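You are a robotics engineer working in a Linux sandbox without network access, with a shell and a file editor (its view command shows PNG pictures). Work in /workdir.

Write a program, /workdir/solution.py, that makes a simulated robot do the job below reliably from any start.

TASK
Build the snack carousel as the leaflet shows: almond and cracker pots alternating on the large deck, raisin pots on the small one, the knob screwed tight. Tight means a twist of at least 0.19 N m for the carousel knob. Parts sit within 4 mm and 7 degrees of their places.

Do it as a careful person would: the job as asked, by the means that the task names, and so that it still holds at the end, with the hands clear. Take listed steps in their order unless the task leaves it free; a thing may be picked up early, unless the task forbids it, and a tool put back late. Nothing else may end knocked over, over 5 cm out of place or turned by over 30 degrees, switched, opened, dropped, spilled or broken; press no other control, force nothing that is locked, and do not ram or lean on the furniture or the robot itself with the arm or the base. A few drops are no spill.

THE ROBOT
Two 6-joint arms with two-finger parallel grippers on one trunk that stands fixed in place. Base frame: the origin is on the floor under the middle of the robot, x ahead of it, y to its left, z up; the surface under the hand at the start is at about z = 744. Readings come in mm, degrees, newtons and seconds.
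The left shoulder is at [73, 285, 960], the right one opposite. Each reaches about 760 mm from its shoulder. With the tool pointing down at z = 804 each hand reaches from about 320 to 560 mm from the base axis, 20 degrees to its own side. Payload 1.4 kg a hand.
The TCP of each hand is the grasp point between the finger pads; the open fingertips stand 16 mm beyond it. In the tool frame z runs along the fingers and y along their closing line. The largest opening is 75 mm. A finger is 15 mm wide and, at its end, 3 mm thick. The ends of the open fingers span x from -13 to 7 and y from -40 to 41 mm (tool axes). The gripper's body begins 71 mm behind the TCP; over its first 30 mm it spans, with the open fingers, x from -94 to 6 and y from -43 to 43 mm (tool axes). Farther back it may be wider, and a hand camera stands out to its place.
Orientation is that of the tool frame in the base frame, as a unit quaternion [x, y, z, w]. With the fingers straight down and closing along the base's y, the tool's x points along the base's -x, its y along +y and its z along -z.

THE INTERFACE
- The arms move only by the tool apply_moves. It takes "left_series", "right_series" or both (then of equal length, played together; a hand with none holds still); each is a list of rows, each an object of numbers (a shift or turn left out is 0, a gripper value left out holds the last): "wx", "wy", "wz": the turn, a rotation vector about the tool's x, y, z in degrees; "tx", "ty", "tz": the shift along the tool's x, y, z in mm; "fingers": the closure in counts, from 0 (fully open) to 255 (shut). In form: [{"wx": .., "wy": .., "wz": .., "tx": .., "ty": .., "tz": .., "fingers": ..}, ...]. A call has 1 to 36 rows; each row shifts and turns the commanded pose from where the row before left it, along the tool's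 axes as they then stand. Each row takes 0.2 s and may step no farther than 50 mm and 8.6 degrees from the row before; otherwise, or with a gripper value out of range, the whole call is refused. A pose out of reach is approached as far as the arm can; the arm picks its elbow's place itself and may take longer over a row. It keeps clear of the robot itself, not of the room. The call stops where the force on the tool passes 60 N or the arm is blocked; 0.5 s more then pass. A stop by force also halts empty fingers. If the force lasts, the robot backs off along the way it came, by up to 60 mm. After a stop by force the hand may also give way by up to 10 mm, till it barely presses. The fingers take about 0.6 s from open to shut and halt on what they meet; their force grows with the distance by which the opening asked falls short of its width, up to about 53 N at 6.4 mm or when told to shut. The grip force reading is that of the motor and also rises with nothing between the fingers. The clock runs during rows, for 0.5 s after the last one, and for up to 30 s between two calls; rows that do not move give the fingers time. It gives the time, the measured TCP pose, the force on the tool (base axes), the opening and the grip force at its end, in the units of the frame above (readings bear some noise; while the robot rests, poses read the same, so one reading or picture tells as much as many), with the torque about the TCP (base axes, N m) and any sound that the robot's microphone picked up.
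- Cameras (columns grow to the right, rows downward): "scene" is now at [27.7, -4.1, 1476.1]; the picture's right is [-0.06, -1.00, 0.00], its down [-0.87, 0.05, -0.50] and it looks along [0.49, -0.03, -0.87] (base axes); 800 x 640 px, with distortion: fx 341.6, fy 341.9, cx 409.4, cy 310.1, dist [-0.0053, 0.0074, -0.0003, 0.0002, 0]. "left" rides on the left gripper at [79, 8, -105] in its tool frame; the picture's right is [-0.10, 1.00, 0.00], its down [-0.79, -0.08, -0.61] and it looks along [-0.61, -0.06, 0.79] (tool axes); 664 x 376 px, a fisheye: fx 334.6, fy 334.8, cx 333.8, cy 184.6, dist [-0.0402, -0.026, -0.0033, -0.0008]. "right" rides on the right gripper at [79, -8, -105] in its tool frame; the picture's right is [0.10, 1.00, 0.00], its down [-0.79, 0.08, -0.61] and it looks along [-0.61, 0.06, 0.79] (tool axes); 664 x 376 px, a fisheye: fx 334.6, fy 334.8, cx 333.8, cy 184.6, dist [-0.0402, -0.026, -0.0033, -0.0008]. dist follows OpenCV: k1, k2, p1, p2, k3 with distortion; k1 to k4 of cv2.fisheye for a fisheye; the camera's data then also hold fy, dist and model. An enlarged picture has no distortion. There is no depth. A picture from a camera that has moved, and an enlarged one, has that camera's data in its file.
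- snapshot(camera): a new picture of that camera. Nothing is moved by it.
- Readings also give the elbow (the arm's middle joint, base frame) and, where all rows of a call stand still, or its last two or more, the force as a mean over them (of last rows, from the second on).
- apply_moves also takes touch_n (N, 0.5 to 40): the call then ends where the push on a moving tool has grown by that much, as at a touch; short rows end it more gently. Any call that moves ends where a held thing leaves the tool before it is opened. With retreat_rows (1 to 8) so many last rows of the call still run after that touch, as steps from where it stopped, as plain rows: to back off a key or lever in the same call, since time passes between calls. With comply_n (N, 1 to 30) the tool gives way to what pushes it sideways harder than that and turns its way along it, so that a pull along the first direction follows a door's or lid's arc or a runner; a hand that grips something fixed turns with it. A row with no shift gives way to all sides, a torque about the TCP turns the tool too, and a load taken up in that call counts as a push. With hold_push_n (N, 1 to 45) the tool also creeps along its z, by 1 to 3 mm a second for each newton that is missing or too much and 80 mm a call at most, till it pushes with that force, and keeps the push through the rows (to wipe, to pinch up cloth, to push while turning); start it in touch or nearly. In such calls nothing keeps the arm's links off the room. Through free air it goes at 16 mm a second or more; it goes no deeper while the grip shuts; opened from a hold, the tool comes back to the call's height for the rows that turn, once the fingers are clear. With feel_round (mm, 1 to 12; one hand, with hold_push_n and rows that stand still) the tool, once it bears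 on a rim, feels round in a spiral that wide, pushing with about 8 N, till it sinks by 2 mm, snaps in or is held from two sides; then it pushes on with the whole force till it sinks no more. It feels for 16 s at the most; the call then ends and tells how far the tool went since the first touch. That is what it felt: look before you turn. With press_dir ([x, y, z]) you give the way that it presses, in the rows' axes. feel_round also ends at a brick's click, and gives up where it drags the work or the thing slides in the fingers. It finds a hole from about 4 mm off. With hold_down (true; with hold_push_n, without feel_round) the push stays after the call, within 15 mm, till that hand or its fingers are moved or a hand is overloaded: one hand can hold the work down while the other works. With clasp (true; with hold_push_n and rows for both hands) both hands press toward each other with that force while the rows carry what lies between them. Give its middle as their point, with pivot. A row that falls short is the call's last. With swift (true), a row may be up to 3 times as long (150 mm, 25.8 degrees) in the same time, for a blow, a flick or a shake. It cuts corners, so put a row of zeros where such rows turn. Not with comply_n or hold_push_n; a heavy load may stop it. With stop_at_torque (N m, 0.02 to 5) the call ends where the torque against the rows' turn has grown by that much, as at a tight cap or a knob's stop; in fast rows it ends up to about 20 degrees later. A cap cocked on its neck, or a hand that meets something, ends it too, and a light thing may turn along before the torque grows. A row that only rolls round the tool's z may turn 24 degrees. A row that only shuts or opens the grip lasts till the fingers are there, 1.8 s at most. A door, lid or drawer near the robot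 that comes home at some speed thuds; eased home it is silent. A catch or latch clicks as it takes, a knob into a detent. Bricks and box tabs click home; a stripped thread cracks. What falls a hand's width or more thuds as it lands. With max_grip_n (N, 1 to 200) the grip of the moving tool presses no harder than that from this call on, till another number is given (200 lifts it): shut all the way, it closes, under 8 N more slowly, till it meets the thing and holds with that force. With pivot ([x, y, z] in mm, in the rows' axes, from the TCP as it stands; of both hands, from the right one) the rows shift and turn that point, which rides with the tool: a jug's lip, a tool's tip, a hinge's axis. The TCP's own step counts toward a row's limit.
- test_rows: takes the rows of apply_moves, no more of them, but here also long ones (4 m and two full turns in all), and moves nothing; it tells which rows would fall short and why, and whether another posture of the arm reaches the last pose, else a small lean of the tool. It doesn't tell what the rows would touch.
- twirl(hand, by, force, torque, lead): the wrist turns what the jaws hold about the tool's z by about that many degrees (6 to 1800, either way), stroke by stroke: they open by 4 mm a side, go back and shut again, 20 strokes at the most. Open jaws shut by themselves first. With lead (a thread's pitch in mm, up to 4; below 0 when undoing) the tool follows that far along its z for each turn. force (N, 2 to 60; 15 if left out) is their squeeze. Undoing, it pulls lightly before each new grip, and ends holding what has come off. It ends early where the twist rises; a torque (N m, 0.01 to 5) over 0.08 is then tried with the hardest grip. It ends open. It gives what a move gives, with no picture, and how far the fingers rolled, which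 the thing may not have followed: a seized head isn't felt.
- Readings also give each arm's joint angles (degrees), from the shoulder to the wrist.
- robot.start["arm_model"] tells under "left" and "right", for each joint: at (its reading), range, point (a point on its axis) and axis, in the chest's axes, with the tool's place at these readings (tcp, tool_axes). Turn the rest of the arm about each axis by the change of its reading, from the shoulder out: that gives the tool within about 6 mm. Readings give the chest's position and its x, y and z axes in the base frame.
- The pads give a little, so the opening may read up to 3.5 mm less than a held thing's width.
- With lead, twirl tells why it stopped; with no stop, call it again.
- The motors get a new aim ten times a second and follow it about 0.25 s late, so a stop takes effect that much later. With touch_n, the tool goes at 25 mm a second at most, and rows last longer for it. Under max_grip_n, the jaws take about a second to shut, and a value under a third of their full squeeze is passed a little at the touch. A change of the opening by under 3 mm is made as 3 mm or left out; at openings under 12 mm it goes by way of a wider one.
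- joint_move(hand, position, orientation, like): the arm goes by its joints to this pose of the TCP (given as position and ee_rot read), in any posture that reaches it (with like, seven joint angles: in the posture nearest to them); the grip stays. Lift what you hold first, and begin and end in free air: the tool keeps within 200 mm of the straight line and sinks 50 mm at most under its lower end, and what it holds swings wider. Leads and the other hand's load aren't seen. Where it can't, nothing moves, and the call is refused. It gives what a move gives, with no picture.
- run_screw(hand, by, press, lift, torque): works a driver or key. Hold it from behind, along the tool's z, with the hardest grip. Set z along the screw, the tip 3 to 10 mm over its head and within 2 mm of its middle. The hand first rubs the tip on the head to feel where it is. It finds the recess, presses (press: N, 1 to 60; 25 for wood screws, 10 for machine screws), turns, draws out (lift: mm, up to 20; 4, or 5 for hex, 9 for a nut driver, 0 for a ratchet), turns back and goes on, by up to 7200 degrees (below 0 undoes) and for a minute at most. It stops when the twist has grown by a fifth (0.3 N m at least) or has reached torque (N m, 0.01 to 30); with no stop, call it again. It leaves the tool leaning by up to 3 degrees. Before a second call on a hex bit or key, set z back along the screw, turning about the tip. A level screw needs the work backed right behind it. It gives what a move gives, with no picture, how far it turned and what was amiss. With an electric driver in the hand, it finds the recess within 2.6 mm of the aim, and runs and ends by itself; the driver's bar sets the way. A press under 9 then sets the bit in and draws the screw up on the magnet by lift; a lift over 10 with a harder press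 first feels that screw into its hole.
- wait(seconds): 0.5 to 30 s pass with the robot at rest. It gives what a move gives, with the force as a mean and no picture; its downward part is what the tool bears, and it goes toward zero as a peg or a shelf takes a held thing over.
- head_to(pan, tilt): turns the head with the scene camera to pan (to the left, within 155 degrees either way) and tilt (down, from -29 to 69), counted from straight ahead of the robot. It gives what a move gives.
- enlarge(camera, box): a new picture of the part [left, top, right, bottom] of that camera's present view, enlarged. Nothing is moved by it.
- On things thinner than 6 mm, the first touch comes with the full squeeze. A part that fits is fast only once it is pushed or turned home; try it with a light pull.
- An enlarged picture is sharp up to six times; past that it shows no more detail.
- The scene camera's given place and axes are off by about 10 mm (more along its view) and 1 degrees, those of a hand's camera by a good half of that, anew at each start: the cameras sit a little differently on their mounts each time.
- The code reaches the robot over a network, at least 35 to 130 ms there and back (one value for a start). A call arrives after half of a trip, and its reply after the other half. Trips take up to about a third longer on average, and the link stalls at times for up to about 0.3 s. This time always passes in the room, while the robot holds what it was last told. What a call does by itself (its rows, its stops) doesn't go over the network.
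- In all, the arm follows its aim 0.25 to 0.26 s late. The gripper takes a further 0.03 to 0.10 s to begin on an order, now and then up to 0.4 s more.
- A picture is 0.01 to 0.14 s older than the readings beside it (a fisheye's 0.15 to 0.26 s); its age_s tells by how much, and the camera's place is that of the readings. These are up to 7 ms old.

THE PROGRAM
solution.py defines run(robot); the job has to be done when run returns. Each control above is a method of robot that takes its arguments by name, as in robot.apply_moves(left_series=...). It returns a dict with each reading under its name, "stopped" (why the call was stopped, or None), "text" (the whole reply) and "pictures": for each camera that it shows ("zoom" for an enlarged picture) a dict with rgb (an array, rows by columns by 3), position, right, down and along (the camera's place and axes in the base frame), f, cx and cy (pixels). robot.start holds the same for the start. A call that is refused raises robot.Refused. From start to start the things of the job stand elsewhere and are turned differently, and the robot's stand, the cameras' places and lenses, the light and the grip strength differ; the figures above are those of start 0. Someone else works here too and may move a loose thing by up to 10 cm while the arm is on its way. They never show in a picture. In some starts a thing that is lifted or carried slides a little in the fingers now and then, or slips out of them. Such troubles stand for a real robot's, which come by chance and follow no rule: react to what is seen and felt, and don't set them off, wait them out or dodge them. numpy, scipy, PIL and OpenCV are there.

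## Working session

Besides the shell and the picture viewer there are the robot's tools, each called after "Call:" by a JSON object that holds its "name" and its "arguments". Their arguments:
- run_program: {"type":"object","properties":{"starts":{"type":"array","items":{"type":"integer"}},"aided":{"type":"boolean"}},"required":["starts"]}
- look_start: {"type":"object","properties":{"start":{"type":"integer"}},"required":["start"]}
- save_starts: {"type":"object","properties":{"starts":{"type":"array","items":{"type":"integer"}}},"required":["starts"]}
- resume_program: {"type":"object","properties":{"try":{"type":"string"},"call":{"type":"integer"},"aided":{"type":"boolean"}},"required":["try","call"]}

Start 0 reads:
t: 0.0
left_position: [273.5, 2.5, 969.3]
left_ee_rot: [0.001, 1.0, -0.001, 0.003]
left_ft_force: [0.5, -0.4, -0.6]
left_wrist_torque: [0.02, -0.02, 0.0]
left_width: 74.9
left_grip_force: 0.1
left_joint angles: [49.2, 27.2, 0.0, 73.2, 79.3, 90.1, 49.1]
left_elbow: [152.2, 194.0, 1195.0]
right_position: [352.3, -287.8, 968.0]
right_ee_rot: [0.0, 1.0, 0.003, -0.003]
right_ft_force: [-0.1, -0.3, 0.5]
right_wrist_torque: [0.01, -0.01, 0.0]
right_width: 74.9
right_grip_force: 0.0
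right_joint angles: [1.9, 14.3, 0.0, 91.2, 74.8, 89.7, 2.0]
right_elbow: [145.1, -297.1, 1216.0]
chest position: [-0.1, -0.1, 960.0]
chest axes: [[1.0, 0.0, 0.0], [0.0, 1.0, 0.0], [0.0, 0.0, 1.0]]
head pan, tilt: [-3.2, 60.3]
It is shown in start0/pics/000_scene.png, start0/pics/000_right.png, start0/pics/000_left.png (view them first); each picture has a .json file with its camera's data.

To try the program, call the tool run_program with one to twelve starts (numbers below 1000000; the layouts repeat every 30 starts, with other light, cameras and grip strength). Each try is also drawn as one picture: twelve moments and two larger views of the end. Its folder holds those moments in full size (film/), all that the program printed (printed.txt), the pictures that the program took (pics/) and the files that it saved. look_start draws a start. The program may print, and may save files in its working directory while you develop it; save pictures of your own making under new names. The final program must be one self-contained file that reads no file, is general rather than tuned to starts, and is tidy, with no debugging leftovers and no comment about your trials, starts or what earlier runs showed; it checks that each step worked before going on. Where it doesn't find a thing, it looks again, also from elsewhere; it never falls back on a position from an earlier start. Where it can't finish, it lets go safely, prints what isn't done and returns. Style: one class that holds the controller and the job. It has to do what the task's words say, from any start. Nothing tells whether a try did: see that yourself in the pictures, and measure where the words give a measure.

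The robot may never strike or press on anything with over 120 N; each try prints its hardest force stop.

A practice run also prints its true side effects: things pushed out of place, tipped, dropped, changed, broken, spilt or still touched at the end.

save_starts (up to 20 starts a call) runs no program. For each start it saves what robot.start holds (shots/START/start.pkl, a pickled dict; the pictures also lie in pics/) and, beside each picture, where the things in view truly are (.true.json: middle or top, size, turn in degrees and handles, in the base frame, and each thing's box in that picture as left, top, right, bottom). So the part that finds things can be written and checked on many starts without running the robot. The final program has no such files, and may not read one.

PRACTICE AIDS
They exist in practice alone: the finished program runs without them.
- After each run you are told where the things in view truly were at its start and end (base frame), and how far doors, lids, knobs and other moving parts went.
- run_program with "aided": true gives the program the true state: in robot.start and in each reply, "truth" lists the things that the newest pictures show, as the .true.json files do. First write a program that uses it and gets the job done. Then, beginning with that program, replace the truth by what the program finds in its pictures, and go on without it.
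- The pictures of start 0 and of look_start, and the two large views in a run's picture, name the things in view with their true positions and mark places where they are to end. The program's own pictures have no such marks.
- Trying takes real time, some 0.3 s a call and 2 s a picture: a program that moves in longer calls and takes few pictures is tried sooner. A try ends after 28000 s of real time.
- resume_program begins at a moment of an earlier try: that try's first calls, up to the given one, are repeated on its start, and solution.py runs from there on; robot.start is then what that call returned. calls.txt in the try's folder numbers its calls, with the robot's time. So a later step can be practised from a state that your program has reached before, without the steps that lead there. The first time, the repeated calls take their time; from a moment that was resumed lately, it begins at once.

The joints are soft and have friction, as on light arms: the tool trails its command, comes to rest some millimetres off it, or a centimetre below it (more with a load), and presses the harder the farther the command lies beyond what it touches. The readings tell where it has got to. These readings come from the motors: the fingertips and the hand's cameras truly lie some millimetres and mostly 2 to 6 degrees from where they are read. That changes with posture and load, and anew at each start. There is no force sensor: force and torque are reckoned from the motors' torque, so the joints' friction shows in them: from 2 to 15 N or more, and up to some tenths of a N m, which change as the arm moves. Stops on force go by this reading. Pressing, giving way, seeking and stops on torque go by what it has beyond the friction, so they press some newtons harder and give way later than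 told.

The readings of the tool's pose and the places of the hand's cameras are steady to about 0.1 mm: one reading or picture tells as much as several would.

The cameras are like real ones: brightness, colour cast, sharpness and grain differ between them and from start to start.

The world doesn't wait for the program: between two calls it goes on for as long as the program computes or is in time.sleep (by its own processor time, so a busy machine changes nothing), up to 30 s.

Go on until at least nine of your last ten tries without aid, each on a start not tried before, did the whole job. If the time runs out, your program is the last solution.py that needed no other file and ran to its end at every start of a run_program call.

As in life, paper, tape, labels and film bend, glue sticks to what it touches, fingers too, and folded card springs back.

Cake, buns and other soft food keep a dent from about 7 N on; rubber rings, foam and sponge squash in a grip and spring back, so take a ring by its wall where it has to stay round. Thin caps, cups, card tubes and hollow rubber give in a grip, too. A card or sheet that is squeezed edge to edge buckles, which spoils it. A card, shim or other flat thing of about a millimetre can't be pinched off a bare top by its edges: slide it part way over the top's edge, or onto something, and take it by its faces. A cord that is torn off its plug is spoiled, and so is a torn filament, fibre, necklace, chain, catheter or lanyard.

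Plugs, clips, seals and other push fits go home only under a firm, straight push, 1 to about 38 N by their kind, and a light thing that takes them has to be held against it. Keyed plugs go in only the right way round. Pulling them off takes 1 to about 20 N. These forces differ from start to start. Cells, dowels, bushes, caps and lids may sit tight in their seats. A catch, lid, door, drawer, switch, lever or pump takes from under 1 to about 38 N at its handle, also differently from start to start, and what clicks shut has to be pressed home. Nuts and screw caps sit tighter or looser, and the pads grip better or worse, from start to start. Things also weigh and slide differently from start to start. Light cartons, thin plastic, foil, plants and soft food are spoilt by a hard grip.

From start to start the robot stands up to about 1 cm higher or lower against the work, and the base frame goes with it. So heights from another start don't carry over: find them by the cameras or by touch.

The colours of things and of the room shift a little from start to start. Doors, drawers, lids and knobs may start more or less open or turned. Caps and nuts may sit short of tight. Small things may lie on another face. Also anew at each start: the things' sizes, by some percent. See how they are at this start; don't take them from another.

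```bash
cd /workdir; ls -laR . | head -50; cat start0/pics/*.json; nproc; free -g; python3 -c "import cv2, scipy, numpy; print(cv2.__version__, scipy.__version__, numpy.__version__)"
```

```text
.:
total 16
drwxr-xr-x  4 agent agent 4096 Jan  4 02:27 .
drwxr-xr-x 22 root  root  4096 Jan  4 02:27 ..
drwxr-xr-x  2 agent agent 4096 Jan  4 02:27 pics
drwxr-xr-x  3 agent agent 4096 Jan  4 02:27 start0

./pics:
total 8
drwxr-xr-x 2 agent agent 4096 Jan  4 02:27 .
drwxr-xr-x 4 agent agent 4096 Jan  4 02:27 ..

./start0:
total 12
drwxr-xr-x 3 agent agent 4096 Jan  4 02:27 .
drwxr-xr-x 4 agent agent 4096 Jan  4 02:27 ..
drwxr-xr-x 2 agent agent 4096 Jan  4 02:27 pics

./start0/pics:
total 1320
drwxr-xr-x 2 agent agent   4096 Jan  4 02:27 .
drwxr-xr-x 3 agent agent   4096 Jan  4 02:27 ..
-rw-r--r-- 1 agent agent    271 Jan  1  1970 000_left.json
-rw-r--r-- 1 agent agent 363485 Jan  1  1970 000_left.png
-rw-r--r-- 1 agent agent    275 Jan  1  1970 000_right.json
-rw-r--r-- 1 agent agent 319659 Jan  1  1970 000_right.png
-rw-r--r-- 1 agent agent    273 Jan  1  1970 000_scene.json
-rw-r--r-- 1 agent agent 641866 Jan  1  1970 000_scene.png
{"position": [194.5, 9.3, 1074.2], "right": [0.1014, 0.9949, -0.0019], "down": [0.783, -0.0787, 0.617], "along": [0.6137, -0.064, -0.7869], "f": 334.6, "cx": 333.8, "cy": 184.6, "fy": 334.8, "dist": [-0.0402, -0.026, -0.0033, -0.0008], "model": "fisheye", "age_s": 0.203}{"position": [272.6, -296.1, 1072.5], "right": [-0.0942, 0.9955, 0.0049], "down": [0.7895, 0.0717, 0.6096], "along": [0.6065, 0.0614, -0.7927], "f": 334.6, "cx": 333.8, "cy": 184.6, "fy": 334.8, "dist": [-0.0402, -0.026, -0.0033, -0.0008], "model": "fisheye", "age_s": 0.169}{"position": [27.7, -4.1, 1476.1], "right": [-0.0551, -0.9985, 0.0], "down": [-0.8671, 0.0479, -0.4958], "along":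 [0.495, -0.0273, -0.8685], "f": 341.6, "cx": 409.4, "cy": 310.1, "fy": 341.9, "dist": [-0.0053, 0.0074, -0.0003, 0.0002, 0], "model": "radial", "age_s": 0.032}2
               total        used        free      shared  buff/cache   available
Mem:               3           0           3           0           0           3
Swap:              0           0           0
4.12.0 1.16.1 2.3.5
```

View /workdir/start0/pics/000_scene.png

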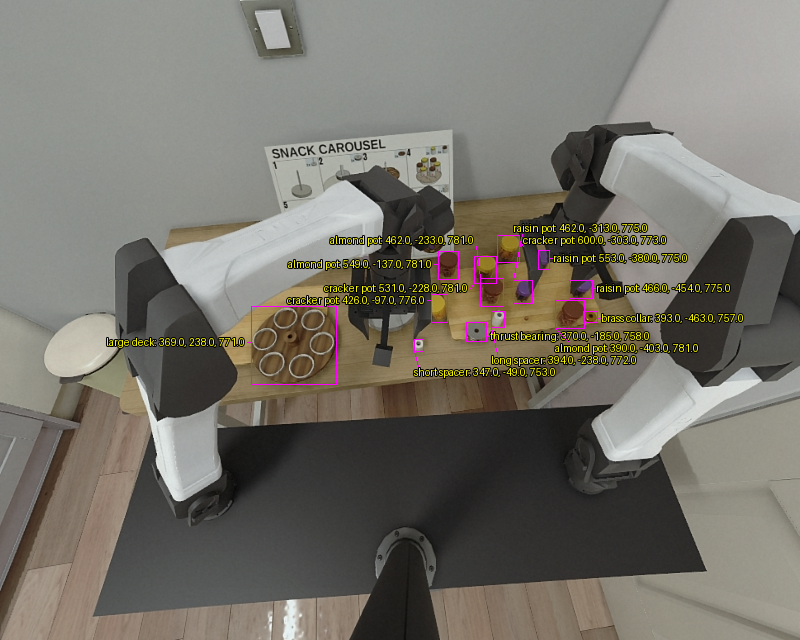

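View /workdir/start0/pics/000_right.png

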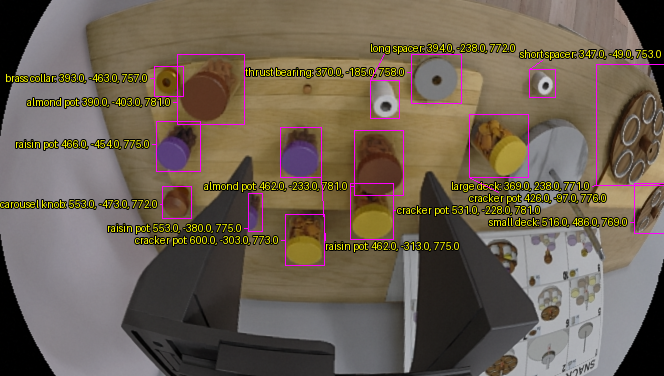

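View /workdir/start0/pics/000_left.png

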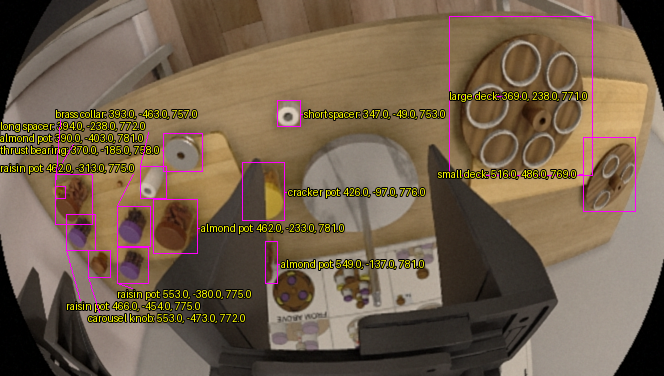

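Call:
{"name": "save_starts", "arguments": {"starts": [0,1,2,3,4,5,6,7,8,9,10,11]}}

```text
shots/0: start.pkl, pics/000_scene.true.json, pics/000_right.true.json, pics/000_left.true.json
shots/1: start.pkl, pics/000_scene.true.json, pics/000_right.true.json, pics/000_left.true.json
shots/2: start.pkl, pics/000_scene.true.json, pics/000_right.true.json, pics/000_left.true.json
shots/3: start.pkl, pics/000_scene.true.json, pics/000_right.true.json, pics/000_left.true.json
shots/4: start.pkl, pics/000_scene.true.json, pics/000_right.true.json, pics/000_left.true.json
shots/5: start.pkl, pics/000_scene.true.json, pics/000_right.true.json, pics/000_left.true.json
shots/6: start.pkl, pics/000_scene.true.json, pics/000_right.true.json, pics/000_left.true.json
shots/7: start.pkl, pics/000_scene.true.json, pics/000_right.true.json, pics/000_left.true.json
shots/8: start.pkl, pics/000_scene.true.json, pics/000_right.true.json, pics/000_left.true.json
shots/9: start.pkl, pics/000_scene.true.json, pics/000_right.true.json, pics/000_left.true.json
shots/10: start.pkl, pics/000_scene.true.json, pics/000_right.true.json, pics/000_left.true.json
shots/11: start.pkl, pics/000_scene.true.json, pics/000_right.true.json, pics/000_left.true.json
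```

```bash
cd /workdir; ls -R shots | head -40; cat shots/0/pics/*scene.true.json; python3 -c "
import pickle
d=pickle.load(open('shots/0/start.pkl','rb'))
for k,v in d.items():
    if k=='pictures':
        for c,p in v.items(): print(c,{a:(b.shape if a=='rgb' else b) for a,b in p.items()})
    else: print(k,repr(v))
"
```

```text
shots:
0
1
10
11
2
3
4
5
6
7
8
9

shots/0:
pics
start.pkl

shots/0/pics:
000_left.json
000_left.png
000_left.true.json
000_right.json
000_right.png
000_right.true.json
000_scene.json
000_scene.png
000_scene.true.json

shots/1:
pics
start.pkl

shots/1/pics:
000_left.json
000_left.png
000_left.true.json
000_right.json
000_right.png
000_right.true.json
{"time_s": 0.0, "things": [{"name": "thrust bearing", "centre": [370.0, -185.0, 758.0], "size": [46.0, 44.0, 11.0], "yaw": -45.0, "tilt": 0, "foot_top_z": [753.0, 764.0], "box": [466, 322, 486, 341]}, {"name": "large deck", "centre": [369.0, 238.0, 771.0], "size": [192.0, 192.0, 36.0], "yaw": 172.0, "tilt": 0, "foot_top_z": [753.0, 789.0], "box": [251, 306, 336, 384]}, {"name": "almond pot", "centre": [549.0, -137.0, 781.0], "size": [46.0, 46.0, 57.0], "yaw": -126.0, "tilt": 0, "foot_top_z": [753.0, 810.0], "box": [438, 251, 458, 279]}, {"name": "cracker pot", "centre": [531.0, -228.0, 781.0], "size": [46.0, 46.0, 57.0], "yaw": 44.0, "tilt": 0, "foot_top_z": [753.0, 810.0], "box": [474, 256, 496, 283]}, {"name": "almond pot", "centre": [390.0, -403.0, 781.0], "size": [46.0, 46.0, 57.0], "yaw": 57.0, "tilt": 0, "foot_top_z": [753.0, 810.0], "box": [555, 300, 584, 328]}, {"name": "cracker pot", "centre": [600.0, -303.0, 773.0], "size": [46.0, 46.0, 57.0], "yaw": 165.0, "tilt": 0, "foot_top_z": [744.0, 801.0], "box": [497, 235, 519, 262]}, {"name": "almond pot", "centre": [462.0, -233.0, 781.0], "size":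 [46.0, 46.0, 57.0], "yaw": -116.0, "tilt": 0, "foot_top_z": [753.0, 810.0], "box": [480, 278, 503, 306]}, {"name": "cracker pot", "centre": [426.0, -97.0, 776.0], "size": [46.0, 46.0, 57.0], "yaw": -88.0, "tilt": 12, "foot_top_z": [744.0, 809.0], "box": [431, 294, 447, 322]}, {"name": "long spacer", "centre": [394.0, -238.0, 772.0], "size": [23.0, 22.0, 38.0], "yaw": -86.0, "tilt": 0, "foot_top_z": [753.0, 791.0], "box": [491, 311, 504, 327]}, {"name": "small deck", "centre": [516.0, 486.0, 769.0], "size": [149.0, 149.0, 32.0], "yaw": -49.0, "tilt": 0, "foot_top_z": [753.0, 785.0]}, {"name": "raisin pot", "centre": [553.0, -380.0, 775.0], "size": [38.0, 38.0, 44.0], "yaw": 156.0, "tilt": 0, "foot_top_z": [753.0, 796.0], "box": [538, 250, 549, 269]}, {"name": "raisin pot", "centre": [462.0, -313.0, 775.0], "size": [38.0, 38.0, 44.0], "yaw": 91.0, "tilt": 0, "foot_top_z": [753.0, 796.0], "box": [513, 280, 532, 303]}, {"name": "raisin pot", "centre": [466.0, -454.0, 775.0], "size": [38.0, 38.0, 44.0], "yaw": -56.0, "tilt": 0, "foot_top_z": [753.0, 796.0], "box": [569, 280, 592, 298]}, {"name": "short spacer", "centre": [347.0, -49.0, 753.0], "size": [23.0, 22.0, 17.0], "yaw": 43.0, "tilt": 0, "foot_top_z": [744.0, 761.0], "box": [414, 339, 423, 351]}, {"name": "brass collar", "centre": [393.0, -463.0, 757.0], "size": [28.0, 26.0, 9.0], "yaw": 157.0, "tilt": 0, "foot_top_z": [753.0, 762.0], "box": [583, 311, 597, 322]}, {"name": "carousel knob", "centre": [553.0, -473.0, 772.0], "size": [36.0, 36.0, 38.0], "yaw": 112.0, "tilt": 0, "foot_top_z": [753.0, 791.0]}]}stopped None
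text 't: 0.0\nleft_position: [273.5, 2.5, 969.3]\nleft_ee_rot: [0.001, 1.0, -0.001, 0.003]\nleft_ft_force: [0.5, -0.4, -0.6]\nleft_wrist_torque: [0.02, -0.02, 0.0]\nleft_width: 74.9\nleft_grip_force: 0.1\nleft_joint angles: [49.2, 27.2, 0.0, 73.2, 79.3, 90.1, 49.1]\nleft_elbow: [152.2, 194.0, 1195.0]\nright_position: [352.3, -287.8, 968.0]\nright_ee_rot: [0.0, 1.0, 0.003, -0.003]\nright_ft_force: [-0.1, -0.3, 0.5]\nright_wrist_torque: [0.01, -0.01, 0.0]\nright_width: 74.9\nright_grip_force: 0.0\nright_joint angles: [1.9, 14.3, 0.0, 91.2, 74.8, 89.7, 2.0]\nright_elbow: [145.1, -297.1, 1216.0]\nchest position: [-0.1, -0.1, 960.0]\nchest axes: [[1.0, 0.0, 0.0], [0.0, 1.0, 0.0], [0.0, 0.0, 1.0]]\nhead pan, tilt: [-3.2, 60.3]'
t 0.0
left_position [273.5, 2.5, 969.3]
left_ee_rot [0.001, 1.0, -0.001, 0.003]
left_ft_force [0.5, -0.4, -0.6]
left_wrist_torque [0.02, -0.02, 0.0]
left_width 74.9
left_grip_force 0.1
left_joint angles [49.2, 27.2, 0.0, 73.2, 79.3, 90.1, 49.1]
left_elbow [152.2, 194.0, 1195.0]
right_position [352.3, -287.8, 968.0]
right_ee_rot [0.0, 1.0, 0.003, -0.003]
right_ft_force [-0.1, -0.3, 0.5]
right_wrist_torque [0.01, -0.01, 0.0]
right_width 74.9
right_grip_force 0.0
right_joint angles [1.9, 14.3, 0.0, 91.2, 74.8, 89.7, 2.0]
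right_elbow [145.1, -297.1, 1216.0]
chest position [-0.1, -0.1, 960.0]
chest axes [[1.0, 0.0, 0.0], [0.0, 1.0, 0.0], [0.0, 0.0, 1.0]]
head pan, tilt [-3.2, 60.3]
scene {'position': array([  27.7,   -4.1, 1476.1]), 'right': array([-0.0551, -0.9985,  0.    ]), 'down': array([-0.8671,  0.0479, -0.4958]), 'along': array([ 0.495 , -0.0273, -0.8685]), 'f': 341.6, 'cx': 409.4, 'cy': 310.1, 'fy': 341.9, 'dist': array([-0.0053,  0.0074, -0.0003,  0.0002,  0.    ]), 'model': 'radial', 'age_s': 0.032, 'rgb': (640, 800, 3)}
right {'position': array([ 272.6, -296.1, 1072.5]), 'right': array([-0.0942,  0.9955,  0.0049]), 'down': array([0.7895, 0.0717, 0.6096]), 'along': array([ 0.6065,  0.0614, -0.7927]), 'f': 334.6, 'cx': 333.8, 'cy': 184.6, 'fy': 334.8, 'dist': array([-0.0402, -0.026 , -0.0033, -0.0008]), 'model': 'fisheye', 'age_s': 0.169, 'rgb': (376, 664, 3)}
left {'position': array([ 194.5,    9.3, 1074.2]), 'right': array([ 0.1014,  0.9949, -0.0019]), 'down': array([ 0.783 , -0.0787,  0.617 ]), 'along': array([ 0.6137, -0.064 , -0.7869]), 'f': 334.6, 'cx': 333.8, 'cy': 184.6, 'fy': 334.8, 'dist': array([-0.0402, -0.026 , -0.0033, -0.0008]), 'model': 'fisheye', 'age_s': 0.203, 'rgb': (376, 664, 3)}
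arm_model {'left': {'at': [49.18, 27.18, 0.0, 73.21, 79.31, 90.13, 49.07], 'range': [[-148.0, 173.0], [-88.0, 118.0], [0.0, 0.0], [2.0, 175.0], [-88.0, 88.0], [2.0, 178.0], [-118.0, 118.0]], 'point': [[60.0, 300.0, -40.9], [73.1, 284.8, 0.0], [73.1, 284.8, 0.0], [151.9, 193.6, 234.9], [316.5, 3.1, 249.7], [342.6, -27.1, 175.9], [317.0, 2.7, 140.4]], 'axis': [[0.0, 0.0, -1.0], [0.7567, 0.6537, 0.0], [0.0, 0.0, 0.0], [0.7567, 0.6537, 0.0], [0.7567, 0.6537, 0.0], [0.6537, -0.7567, 0.0053], [-0.0052, 0.0025, 1.0]], 'slides': [False, False, False, False, False, False, False], 'tcp': [273.6, 2.4, 9.2], 'tool_axes': [[-1.0, 0.0018, -0.0052], [0.0018, 1.0, -0.0025], [0.0052, -0.0025, -1.0]]}, 'right': {'at': [1.93, 14.31, 0.0, 91.18, 74.76, 89.74, 1.98], 'range': [[-148.0, 173.0], [-88.0, 118.0], [0.0, 0.0], [2.0, 175.0], [-88.0, 88.0], [2.0, 178.0], [-118.0, 118.0]], 'point': [[60.0, -300.0, -40.9], [80.0, -299.3, 0.0], [80.0, -299.3, 0.0], [145.2, -297.1, 255.8], [397.2, -288.6, 248.2], [436.3, -287.3, 174.0], [396.7, -288.5, 138.9]], 'axis': [[0.0, 0.0, 1.0], [-0.0336, 0.9994, 0.0], [0.0, 0.0, 0.0], [-0.0336, 0.9994, 0.0], [-0.0336, 0.9994, 0.0], [-0.9994, -0.0336, 0.0043], [-0.0044, 0.0044, -1.0]], 'slides': [False, False, False, False, False, False, False], 'tcp': [352.1, -287.9, 8.1], 'tool_axes': [[-1.0, 0.0009, 0.0044], [0.0009, 1.0, 0.0044], [-0.0044, 0.0044, -1.0]]}}
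```

```bash
cd /workdir; cat > truths.py <<'E'
import json,sys,glob
def truth(s):
    out={}
    for f in glob.glob(f'shots/{s}/pics/*.true.json'):
        for t in json.load(open(f))['things']:
            out[(t['name'],tuple(t.get('centre',t.get('top',[0]))))]=t
    return [out[k] for k in sorted(out)]
if __name__=='__main__':
    for s in sys.argv[1:]:
        print('--',s)
        for t in truth(s):
            print({k:v for k,v in t.items() if k!='box'}.values())
E
python3 truths.py 1 2 3 | sed 's/dict_values//'
python3 -c "
from PIL import Image
W=Image.new('RGB',(1800,1200))
for s in range(12):
    im=Image.open(f'shots/{s}/pics/000_scene.png').crop((100,120,700,420))
    W.paste(im,((s%3)*600,(s//3)*300))
W.save('m.png')
"
```

```text
-- 1
(['almond pot', [463.0, -249.0, 780.0], [48.0, 48.0, 60.0], -124.0, 0, [750.0, 810.0]])
(['almond pot', [524.0, -410.0, 780.0], [48.0, 48.0, 60.0], 116.0, 0, [750.0, 810.0]])
(['almond pot', [583.0, -126.0, 776.0], [48.0, 48.0, 60.0], 36.0, 16, [739.0, 813.0]])
(['brass collar', [344.0, -439.0, 755.0], [29.0, 28.0, 10.0], 122.0, 0, [750.0, 759.0]])
(['carousel knob', [402.0, -486.0, 770.0], [38.0, 38.0, 40.0], 7.0, 0, [750.0, 790.0]])
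(['cracker pot', [360.0, -293.0, 780.0], [48.0, 48.0, 60.0], 79.0, 0, [750.0, 810.0]])
(['cracker pot', [469.0, -171.0, 780.0], [48.0, 48.0, 60.0], -164.0, 0, [750.0, 810.0]])
(['cracker pot', [546.0, -255.0, 780.0], [48.0, 48.0, 60.0], -151.0, 0, [750.0, 810.0]])
(['large deck', [452.0, 207.0, 769.0], [203.0, 203.0, 38.0], 175.0, 0, [750.0, 788.0]])
(['long spacer', [335.0, -225.0, 752.0], [24.0, 23.0, 40.0], 89.0, 90, [736.0, 769.0]])
(['raisin pot', [452.0, -405.0, 773.0], [40.0, 40.0, 46.0], -44.0, 0, [750.0, 796.0]])
(['raisin pot', [511.0, -326.0, 773.0], [40.0, 40.0, 46.0], 4.0, 0, [750.0, 796.0]])
(['raisin pot', [518.0, -489.0, 773.0], [40.0, 40.0, 46.0], 156.0, 0, [750.0, 796.0]])
(['short spacer', [481.0, -106.0, 750.0], [24.0, 23.0, 18.0], 177.0, 0, [741.0, 759.0]])
(['small deck', [460.0, 469.0, 767.0], [157.0, 157.0, 34.0], -39.0, 0, [750.0, 784.0]])
(['thrust bearing', [376.0, -144.0, 756.0], [48.0, 46.0, 12.0], -131.0, 0, [750.0, 762.0]])
-- 2
(['almond pot', [503.0, -288.0, 768.0], [46.0, 46.0, 58.0], -120.0, 0, [739.0, 797.0]])
(['almond pot', [619.0, -445.0, 764.0], [46.0, 46.0, 58.0], -12.0, 17, [728.0, 800.0]])
(['almond pot', [627.0, -257.0, 763.0], [46.0, 46.0, 58.0], 75.0, 14, [729.0, 798.0]])
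(['brass collar', [613.0, -501.0, 739.0], [28.0, 27.0, 9.0], 19.0, 23, [728.0, 750.0]])
(['carousel knob', [512.0, -533.0, 758.0], [37.0, 37.0, 39.0], 0.0, 0, [739.0, 777.0]])
(['cracker pot', [399.0, -115.0, 759.0], [46.0, 46.0, 58.0], -83.0, 0, [730.0, 788.0]])
(['cracker pot', [571.0, -366.0, 768.0], [46.0, 46.0, 58.0], 86.0, 0, [739.0, 797.0]])
(['cracker pot', [572.0, -133.0, 753.0], [46.0, 46.0, 58.0], 0.0, 90, [722.0, 784.0]])
(['large deck', [464.0, 218.0, 757.0], [195.0, 195.0, 37.0], 23.0, 0, [739.0, 776.0]])
(['long spacer', [434.0, -287.0, 758.0], [23.0, 22.0, 39.0], -90.0, 0, [739.0, 777.0]])
(['raisin pot', [436.0, -537.0, 761.0], [39.0, 39.0, 44.0], 135.0, 0, [739.0, 783.0]])
(['raisin pot', [453.0, -461.0, 761.0], [39.0, 39.0, 44.0], 24.0, 0, [739.0, 783.0]])
(['raisin pot', [482.0, -371.0, 761.0], [39.0, 39.0, 44.0], -145.0, 0, [739.0, 783.0]])
(['short spacer', [503.0, -144.0, 739.0], [23.0, 22.0, 17.0], -176.0, 0, [730.0, 747.0]])
(['small deck', [462.0, 452.0, 755.0], [150.0, 150.0, 33.0], 113.0, 0, [739.0, 772.0]])
(['thrust bearing', [474.0, -216.0, 745.0], [46.0, 44.0, 12.0], 105.0, 0, [739.0, 750.0]])
-- 3
(['almond pot', [524.0, -196.0, 770.0], [45.0, 45.0, 57.0], -118.0, 0, [741.0, 798.0]])
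(['almond pot', [557.0, -363.0, 770.0], [45.0, 45.0, 57.0], -130.0, 0, [741.0, 798.0]])
(['almond pot', [636.0, -104.0, 766.0], [45.0, 45.0, 57.0], 117.0, 17, [730.0, 802.0]])
(['brass collar', [541.0, -451.0, 746.0], [27.0, 26.0, 9.0], 100.0, 0, [741.0, 750.0]])
(['carousel knob', [418.0, -467.0, 752.0], [36.0, 36.0, 38.0], 38.0, 0, [733.0, 770.0]])
(['cracker pot', [533.0, -59.0, 761.0], [45.0, 45.0, 57.0], 135.0, 0, [733.0, 789.0]])
(['cracker pot', [592.0, -193.0, 770.0], [45.0, 45.0, 57.0], 42.0, 0, [741.0, 798.0]])
(['cracker pot', [620.0, -270.0, 770.0], [45.0, 45.0, 57.0], 34.0, 0, [741.0, 798.0]])
(['large deck', [504.0, 283.0, 759.0], [191.0, 191.0, 36.0], -103.0, 0, [741.0, 777.0]])
(['long spacer', [425.0, -144.0, 760.0], [23.0, 22.0, 38.0], -87.0, 0, [741.0, 779.0]])
(['raisin pot', [438.0, -401.0, 763.0], [38.0, 38.0, 44.0], -167.0, 0, [741.0, 785.0]])
(['raisin pot', [527.0, -270.0, 763.0], [38.0, 38.0, 44.0], -78.0, 0, [741.0, 785.0]])
(['raisin pot', [679.0, -410.0, 751.0], [38.0, 38.0, 44.0], 95.0, 90, [726.0, 777.0]])
(['short spacer', [442.0, -301.0, 750.0], [23.0, 22.0, 17.0], -134.0, 0, [741.0, 758.0]])
(['small deck', [484.0, 522.0, 757.0], [148.0, 148.0, 32.0], -31.0, 0, [741.0, 773.0]])
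(['thrust bearing', [415.0, -68.0, 738.0], [45.0, 43.0, 11.0], 138.0, 0, [733.0, 744.0]])
```

View /workdir/m.png

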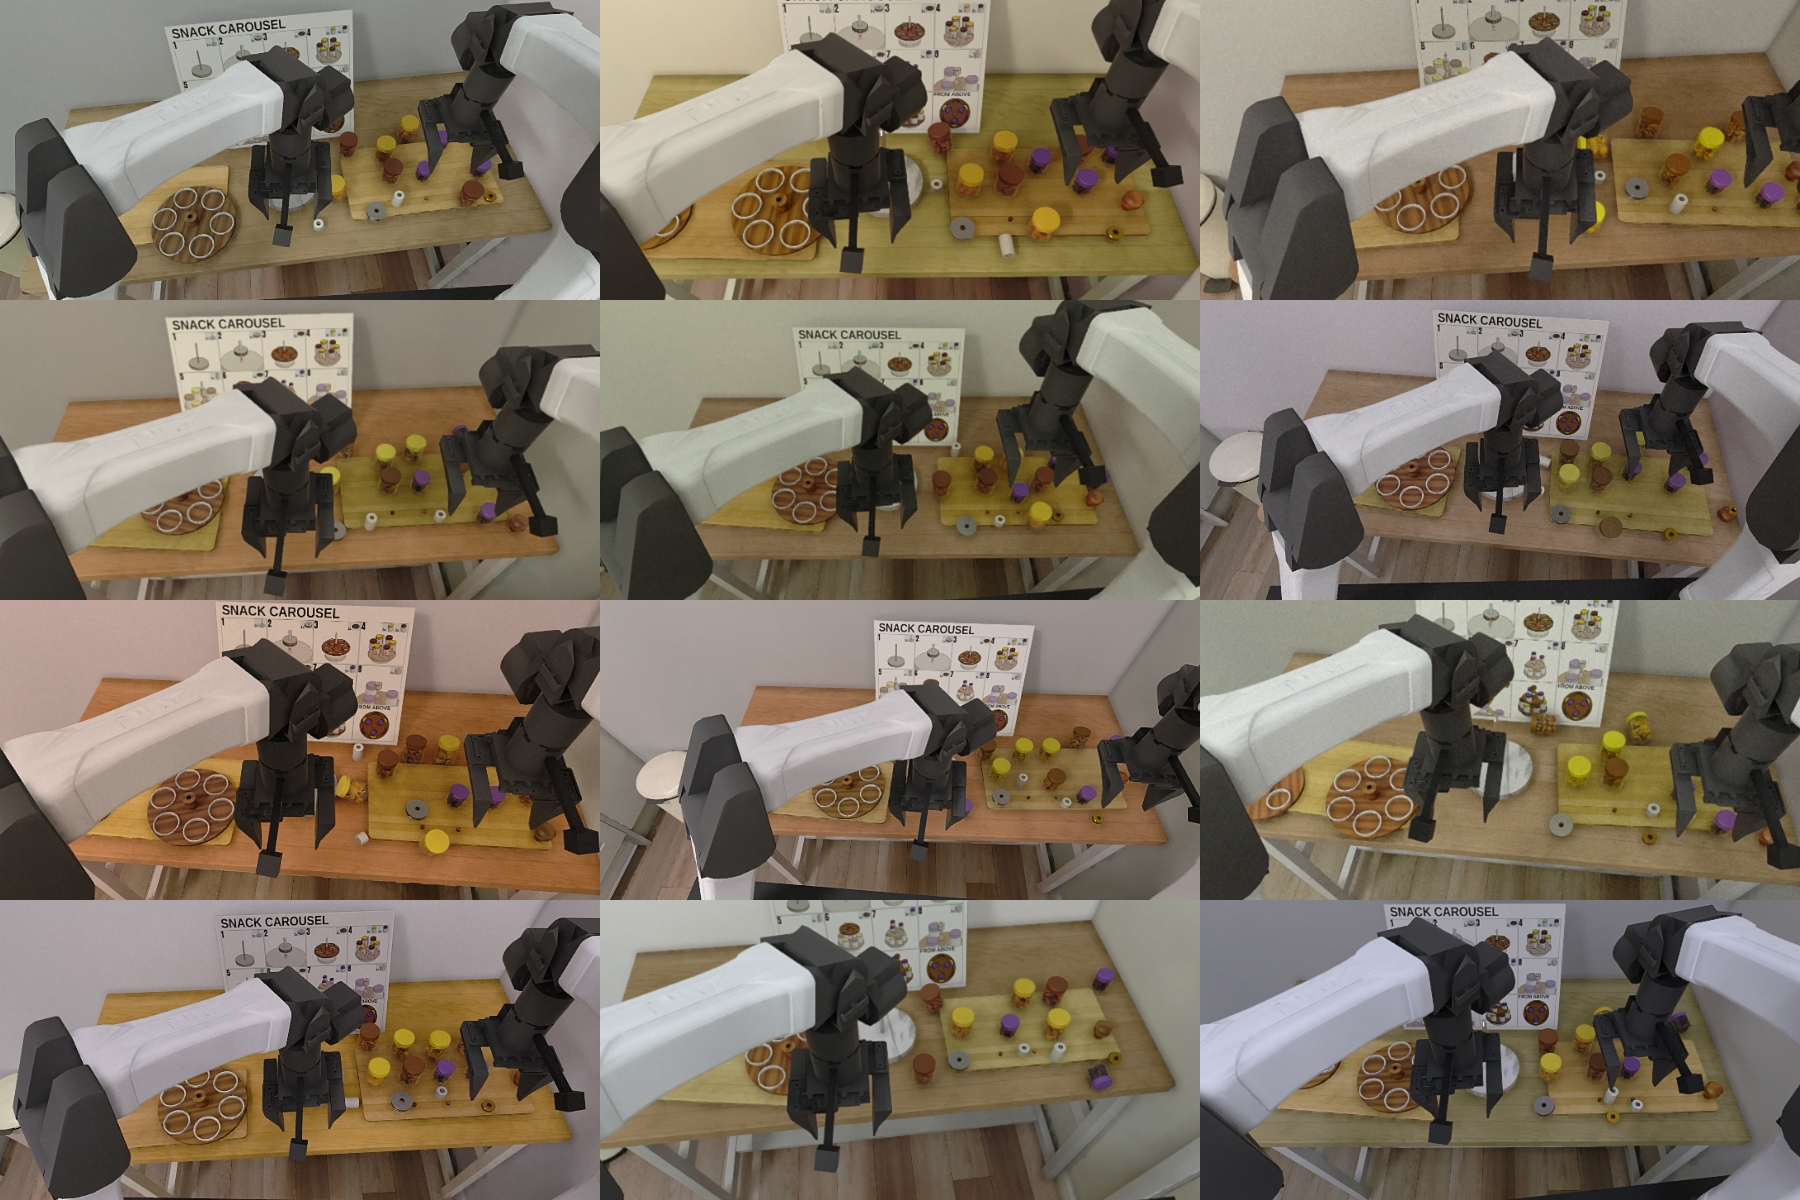

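```bash
cd /workdir; cat > solution.py <<'E'
import numpy as np, pickle, time
from scipy.spatial.transform import Rotation as Rot
def run(robot):
    r=robot.apply_moves(left_series=[dict(ty=40,tz=-5)]*12,right_series=[dict(ty=-20,tx=8,tz=-5)]*12)
    print(r['text']); print(r.keys(), r['pictures'].keys())
    r=robot.snapshot(camera='scene')
    print(r['text'])
    print(r.get('truth'))
    for b in ([250,120,470,270],[260,140,370,230],[350,130,460,220],[265,185,375,275],[350,180,460,270],[330,240,460,370],[400,220,630,370],[130,240,360,400]):
        r=robot.enlarge(camera='scene',box=b)
        print(r['text'])
        print({a:(b.shape if a=='rgb' else b) for a,b in r['pictures']['zoom'].items()})
    r=robot.enlarge(camera='right',box=[200,100,460,300])
    print({a:(b.shape if a=='rgb' else b) for a,b in r['pictures']['zoom'].items()})
E
```

```text
(no output)
```

Call:
{"name": "run_program", "arguments": {"starts": [0], "aided": true}}

```text
start 0: the program ran to its end; ended at 4 s after 11 calls; force stops 0; side effects: none; picture: runs/002_start0/film.png
truly, at the start (base frame, mm): thrust bearing middle [370.0, -185.0, 758.0], turned -45.0 degrees; large deck middle [369.0, 238.0, 771.0], turned 172.0 degrees; almond pot middle [549.0, -137.0, 781.0], turned -126.0 degrees; cracker pot middle [531.0, -228.0, 781.0], turned 44.0 degrees; almond pot middle [390.0, -403.0, 781.0], turned 57.0 degrees; cracker pot middle [600.0, -303.0, 773.0], turned 165.0 degrees; almond pot middle [462.0, -233.0, 781.0], turned -116.0 degrees; cracker pot middle [426.0, -97.0, 776.0], turned -88.0 degrees; long spacer middle [394.0, -238.0, 772.0], turned -86.0 degrees; small deck middle [516.0, 486.0, 769.0], turned -49.0 degrees; raisin pot middle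 [553.0, -380.0, 775.0], turned 156.0 degrees; raisin pot middle [462.0, -313.0, 775.0], turned 91.0 degrees; raisin pot middle [466.0, -454.0, 775.0], turned -56.0 degrees; short spacer middle [347.0, -49.0, 753.0], turned 43.0 degrees; brass collar middle [393.0, -463.0, 757.0], turned 157.0 degrees; carousel knob middle [553.0, -473.0, 772.0], turned 112.0 degrees
truly, at the end (base frame, mm): thrust bearing middle [370.0, -185.0, 758.0], turned -45.0 degrees; large deck middle [369.0, 238.0, 771.0], turned 172.0 degrees; almond pot middle [549.0, -137.0, 781.0], turned -126.0 degrees; cracker pot middle [531.0, -228.0, 781.0], turned 44.0 degrees; almond pot middle [390.0, -403.0, 781.0], turned 57.0 degrees; cracker pot middle [600.0, -303.0, 773.0], turned 165.0 degrees; almond pot middle [462.0, -233.0, 781.0], turned -116.0 degrees; cracker pot middle [426.0, -97.0, 776.0], turned -88.0 degrees; long spacer middle [394.0, -238.0, 772.0], turned -86.0 degrees; small deck middle [516.0, 486.0, 769.0], turned -49.0 degrees; raisin pot middle [553.0, -380.0, 775.0], turned 156.0 degrees; raisin pot middle [462.0, -313.0, 775.0], turned 91.0 degrees; raisin pot middle [466.0, -454.0, 775.0], turned -56.0 degrees; short spacer middle [347.0, -49.0, 753.0], turned 43.0 degrees; brass collar middle [393.0, -463.0, 757.0], turned 157.0 degrees; carousel knob middle [553.0, -473.0, 772.0], turned 112.0 degrees
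': 579.7, 'cy': 737.9, 'age_s': 0.023, 'rgb': (640, 800, 3)}
7.11 times; it has an f, cx and cy of its own
{'position': array([  27.9,   -3.3, 1476.1]), 'right': array([-5.520e-02, -9.985e-01,  5.000e-04]), 'down': array([-0.8672,  0.0476, -0.4957]), 'along': array([ 0.4949, -0.0278, -0.8685]), 'f': 2429.8, 'cx': 1071.9, 'cy': 1209.4, 'age_s': 0.023, 'rgb': (640, 800, 3)}
7.11 times; it has an f, cx and cy of its own
{'position': array([  27.9,   -3.3, 1476.1]), 'right': array([-5.520e-02, -9.985e-01,  5.000e-04]), 'down': array([-0.8672,  0.0477, -0.4957]), 'along': array([ 0.4949, -0.0278, -0.8685]), 'f': 2429.8, 'cx': 431.3, 'cy': 1280.5, 'age_s': 0.023, 'rgb': (640, 800, 3)}
7.11 times; it has an f, cx and cy of its own
{'position': array([  27.9,   -3.4, 1476.1]), 'right': array([-5.520e-02, -9.985e-01,  5.000e-04]), 'down': array([-0.8672,  0.0477, -0.4957]), 'along': array([ 0.4949, -0.0278, -0.8685]), 'f': 2429.8, 'cx': 1036.4, 'cy': 889.4, 'age_s': 0.033, 'rgb': (640, 800, 3)}
7.11 times; it has an f, cx and cy of its own
{'position': array([  27.9,   -3.4, 1476.1]), 'right': array([-5.520e-02, -9.985e-01,  5.000e-04]), 'down': array([-0.8672,  0.0477, -0.4957]), 'along': array([ 0.4949, -0.0278, -0.8685]), 'f': 2429.8, 'cx': 431.3, 'cy': 924.7, 'age_s': 0.043, 'rgb': (640, 800, 3)}
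4.92 times; it has an f, cx and cy of its own
{'position': array([  27.9,   -3.4, 1476.1]), 'right': array([-5.520e-02, -9.985e-01,  5.000e-04]), 'down': array([-0.8672,  0.0477, -0.4957]), 'along': array([ 0.4949, -0.0278, -0.8685]), 'f': 1681.6, 'cx': 470.8, 'cy': 344.9, 'age_s': 0.043, 'rgb': (640, 800, 3)}
3.48 times; it has an f, cx and cy of its own
{'position': array([  27.9,   -3.4, 1476.1]), 'right': array([-5.520e-02, -9.985e-01,  5.000e-04]), 'down': array([-0.8672,  0.0477, -0.4957]), 'along': array([ 0.4949, -0.0278, -0.8685]), 'f': 1187.4, 'cx': 32.6, 'cy': 372.3, 'age_s': 0.043, 'rgb': (640, 800, 3)}
3.48 times; it has an f, cx and cy of its own
{'position': array([  27.9,   -3.4, 1476.1]), 'right': array([-5.520e-02, -9.985e-01,  5.000e-04]), 'down': array([-0.8672,  0.0477, -0.4957]), 'along': array([ 0.4949, -0.0278, -0.8685]), 'f': 1187.4, 'cx': 971.7, 'cy': 285.3, 'age_s': 0.043, 'rgb': (640, 800, 3)}
{'position': array([ 182.3, -523.5, 1137.3]), 'right': array([-0.1504,  0.9881,  0.0334]), 'down': array([0.8074, 0.1033, 0.5809]), 'along': array([ 0.5706,  0.1143, -0.8133]), 'f': 764.2, 'cx': 342.9, 'cy': 289.7, 'age_s': 0.18, 'rgb': (664, 664, 3)}
```

Call:
{"name": "save_starts", "arguments": {"starts": [12,13,14,15,16,17,18,19,20,21,22,23,24,25,26,27,28,29,30,31]}}

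```text
shots/12: start.pkl, pics/000_scene.true.json, pics/000_right.true.json, pics/000_left.true.json
shots/13: start.pkl, pics/000_scene.true.json, pics/000_right.true.json, pics/000_left.true.json
shots/14: start.pkl, pics/000_scene.true.json, pics/000_right.true.json, pics/000_left.true.json
shots/15: start.pkl, pics/000_scene.true.json, pics/000_right.true.json, pics/000_left.true.json
shots/16: start.pkl, pics/000_scene.true.json, pics/000_right.true.json, pics/000_left.true.json
shots/17: start.pkl, pics/000_scene.true.json, pics/000_right.true.json, pics/000_left.true.json
shots/18: start.pkl, pics/000_scene.true.json, pics/000_right.true.json, pics/000_left.true.json
shots/19: start.pkl, pics/000_scene.true.json, pics/000_right.true.json, pics/000_left.true.json
shots/20: start.pkl, pics/000_scene.true.json, pics/000_right.true.json, pics/000_left.true.json
shots/21: start.pkl, pics/000_scene.true.json, pics/000_right.true.json, pics/000_left.true.json
shots/22: start.pkl, pics/000_scene.true.json, pics/000_right.true.json, pics/000_left.true.json
shots/23: start.pkl, pics/000_scene.true.json, pics/000_right.true.json, pics/000_left.true.json
shots/24: start.pkl, pics/000_scene.true.json, pics/000_right.true.json, pics/000_left.true.json
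shots/25: start.pkl, pics/000_scene.true.json, pics/000_right.true.json, pics/000_left.true.json
shots/26: start.pkl, pics/000_scene.true.json, pics/000_right.true.json, pics/000_left.true.json
shots/27: start.pkl, pics/000_scene.true.json, pics/000_right.true.json, pics/000_left.true.json
shots/28: start.pkl, pics/000_scene.true.json, pics/000_right.true.json, pics/000_left.true.json
shots/29: start.pkl, pics/000_scene.true.json, pics/000_right.true.json, pics/000_left.true.json
shots/30: start.pkl, pics/000_scene.true.json, pics/000_right.true.json, pics/000_left.true.json
shots/31: start.pkl, pics/000_scene.true.json, pics/000_right.true.json, pics/000_left.true.json
```

```bash
cd /workdir; ls -R runs/002_start0; head -c 3500 runs/002_start0/printed.txt; cat runs/002_start0/calls.txt
```

```text
runs/002_start0:
calls.txt
film
film.png
pics
printed.txt
solution.py

runs/002_start0/film:
00_0s.png
01_0s.png
02_0s.png
03_3s.png
04_3s.png
05_3s.png
06_3s.png
07_3s.png
08_3s.png
09_4s.png
10_4s.png
11_4s.png

runs/002_start0/pics:
000_left.json
000_left.png
000_right.json
000_right.png
000_scene.json
000_scene.png
002_scene.json
002_scene.png
003_zoom.json
003_zoom.png
004_zoom.json
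004_zoom.png
005_zoom.json
005_zoom.png
006_zoom.json
006_zoom.png
007_zoom.json
007_zoom.png
008_zoom.json
008_zoom.png
009_zoom.json
009_zoom.png
010_zoom.json
010_zoom.png
011_zoom.json
011_zoom.png
t: 3.1
left_position: [271.0, 484.9, 1027.5]
left_ee_rot: [0.0, 1.0, 0.003, 0.003]
left_ft_force: [-1.6, 0.2, -1.5]
left_wrist_torque: [0.0, 0.03, 0.01]
left_width: 74.9
left_grip_force: 0.1
left_joint angles: [-35.9, 10.0, 0.0, 82.7, 86.9, 90.1, -35.9]
left_elbow: [113.2, 339.1, 1220.0]
right_position: [256.8, -508.1, 1030.2]
right_ee_rot: [-0.028, 0.999, 0.014, -0.021]
right_ft_force: [3.5, 5.0, -0.6]
right_wrist_torque: [0.15, 0.23, -0.03]
right_width: 74.9
right_grip_force: 0.1
right_joint angles: [-40.3, 13.6, 0.0, 78.3, 91.0, 90.5, -43.4]
right_elbow: [122.8, -353.0, 1217.0]
left joints allow a turn about the tool's z of: [80.0, -160.0]
right joints allow a turn about the tool's z of: [0.0, -70.0]
the right forearm leant on something, up to 15 N
chest position: [0.0, 0.4, 960.0]
chest axes: [[1.0, 0.0, -0.0001], [0.0, 1.0, -0.0005], [0.0001, 0.0005, 1.0]]
head pan, tilt: [-3.2, 60.3]
dict_keys(['stopped', 'text', 't', 'left_position', 'left_ee_rot', 'left_ft_force', 'left_wrist_torque', 'left_width', 'left_grip_force', 'left_joint angles', 'left_elbow', 'right_position', 'right_ee_rot', 'right_ft_force', 'right_wrist_torque', 'right_width', 'right_grip_force', 'right_joint angles', 'right_elbow', "left joints allow a turn about the tool's z of", "right joints allow a turn about the tool's z of", 'the right forearm leant on something, up to 15 N', 'chest position', 'chest axes', 'head pan, tilt', 'truth', 'pictures']) dict_keys([])
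taken
[{'name': 'thrust bearing', 'centre': [370.0, -185.0, 758.0], 'size': [46.0, 44.0, 11.0], 'yaw': -45.0, 'tilt': 0, 'foot_top_z': [753.0, 764.0]}, {'name': 'large deck', 'centre': [369.0, 238.0, 771.0], 'size': [192.0, 192.0, 36.0], 'yaw': 172.0, 'tilt': 0, 'foot_top_z': [753.0, 789.0]}, {'name': 'almond pot', 'centre': [549.0, -137.0, 781.0], 'size': [46.0, 46.0, 57.0], 'yaw': -126.0, 'tilt': 0, 'foot_top_z': [753.0, 810.0]}, {'name': 'cracker pot', 'centre': [531.0, -228.0, 781.0], 'size': [46.0, 46.0, 57.0], 'yaw': 44.0, 'tilt': 0, 'foot_top_z': [753.0, 810.0]}, {'name': 'almond pot', 'centre': [390.0, -403.0, 781.0], 'size': [46.0, 46.0, 57.0], 'yaw': 57.0, 'tilt': 0, 'foot_top_z': [753.0, 810.0]}, {'name': 'cracker pot', 'centre': [600.0, -303.0, 773.0], 'size': [46.0, 46.0, 57.0], 'yaw': 165.0, 'tilt': 0, 'foot_top_z': [744.0, 801.0]}, {'name': 'almond pot', 'centre': [462.0, -233.0, 781.0], 'size': [46.0, 46.0, 57.0], 'yaw': -116.0, 'tilt': 0, 'foot_top_z': [753.0, 810.0]}, {'name': 'cracker pot', 'centre': [426.0, -97.0, 776.0], 'size': [46.0, 46.0, 57.0], 'yaw': -88.0, 'tilt': 12, 'foot_top_z': [744.0, 809.0]}, {'name': 'long spacer', 'centre': [394.0, -238.0, 772.0], 'size': [23.0, 22.0, 38.0], 'yaw': -86.0, 'tilt': 0, 'foot_top_z': [753.0, 791.0]}, {'name': 'small deck', 'centre': [516.0, 486.0, 769.0], 'size': [149.0, 149.0, 32.0], 'yaw': -49.0, 'tilt': 0, 'foot_top_z': [753.0, 785.0]}, {'name': 'raisin pot', 'centre': [553.0, -380.0, 775.0], 'size': [38.0, 38.0, 44.0], 'yaw': 156.0, 'tilt': 0, 'foot_top_z': [753.0, 796.0]}, {'name': 'raisin pot', 'centre': [462.0, -313.0, 775.0], 'size': [38.0, 38.0, 44.0], 'yaw': 91.0, 'tilt': 0, 'foot_top_z': [753.0, 796.0]}, {'name': 'raisin pot', 'centre': [466.0, -454.0, 775.0], 'size': [38.0, 38.0, 44.0], 'yaw': -56.0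, 'tilt': 0, 'foot_top_z': [753.0, 796.0]}, {'name': 'short spacer', 'centre': [347.0, -49.0, 753.0], 'size': [23.0, 22.0, 17.0], 'yaw': 43.0, 'tilt': 0, 'foot_top_z': [744.0, 761.0]}, {'name': 'brass collar', 'centre': [393.0, -463.01 3.1 s apply_moves
2 3.2 s snapshot
3 3.3 s enlarge
4 3.4 s enlarge
5 3.5 s enlarge
6 3.6 s enlarge
7 3.7 s enlarge
8 3.8 s enlarge
9 3.9 s enlarge
10 4.0 s enlarge
11 4.1 s enlarge
```

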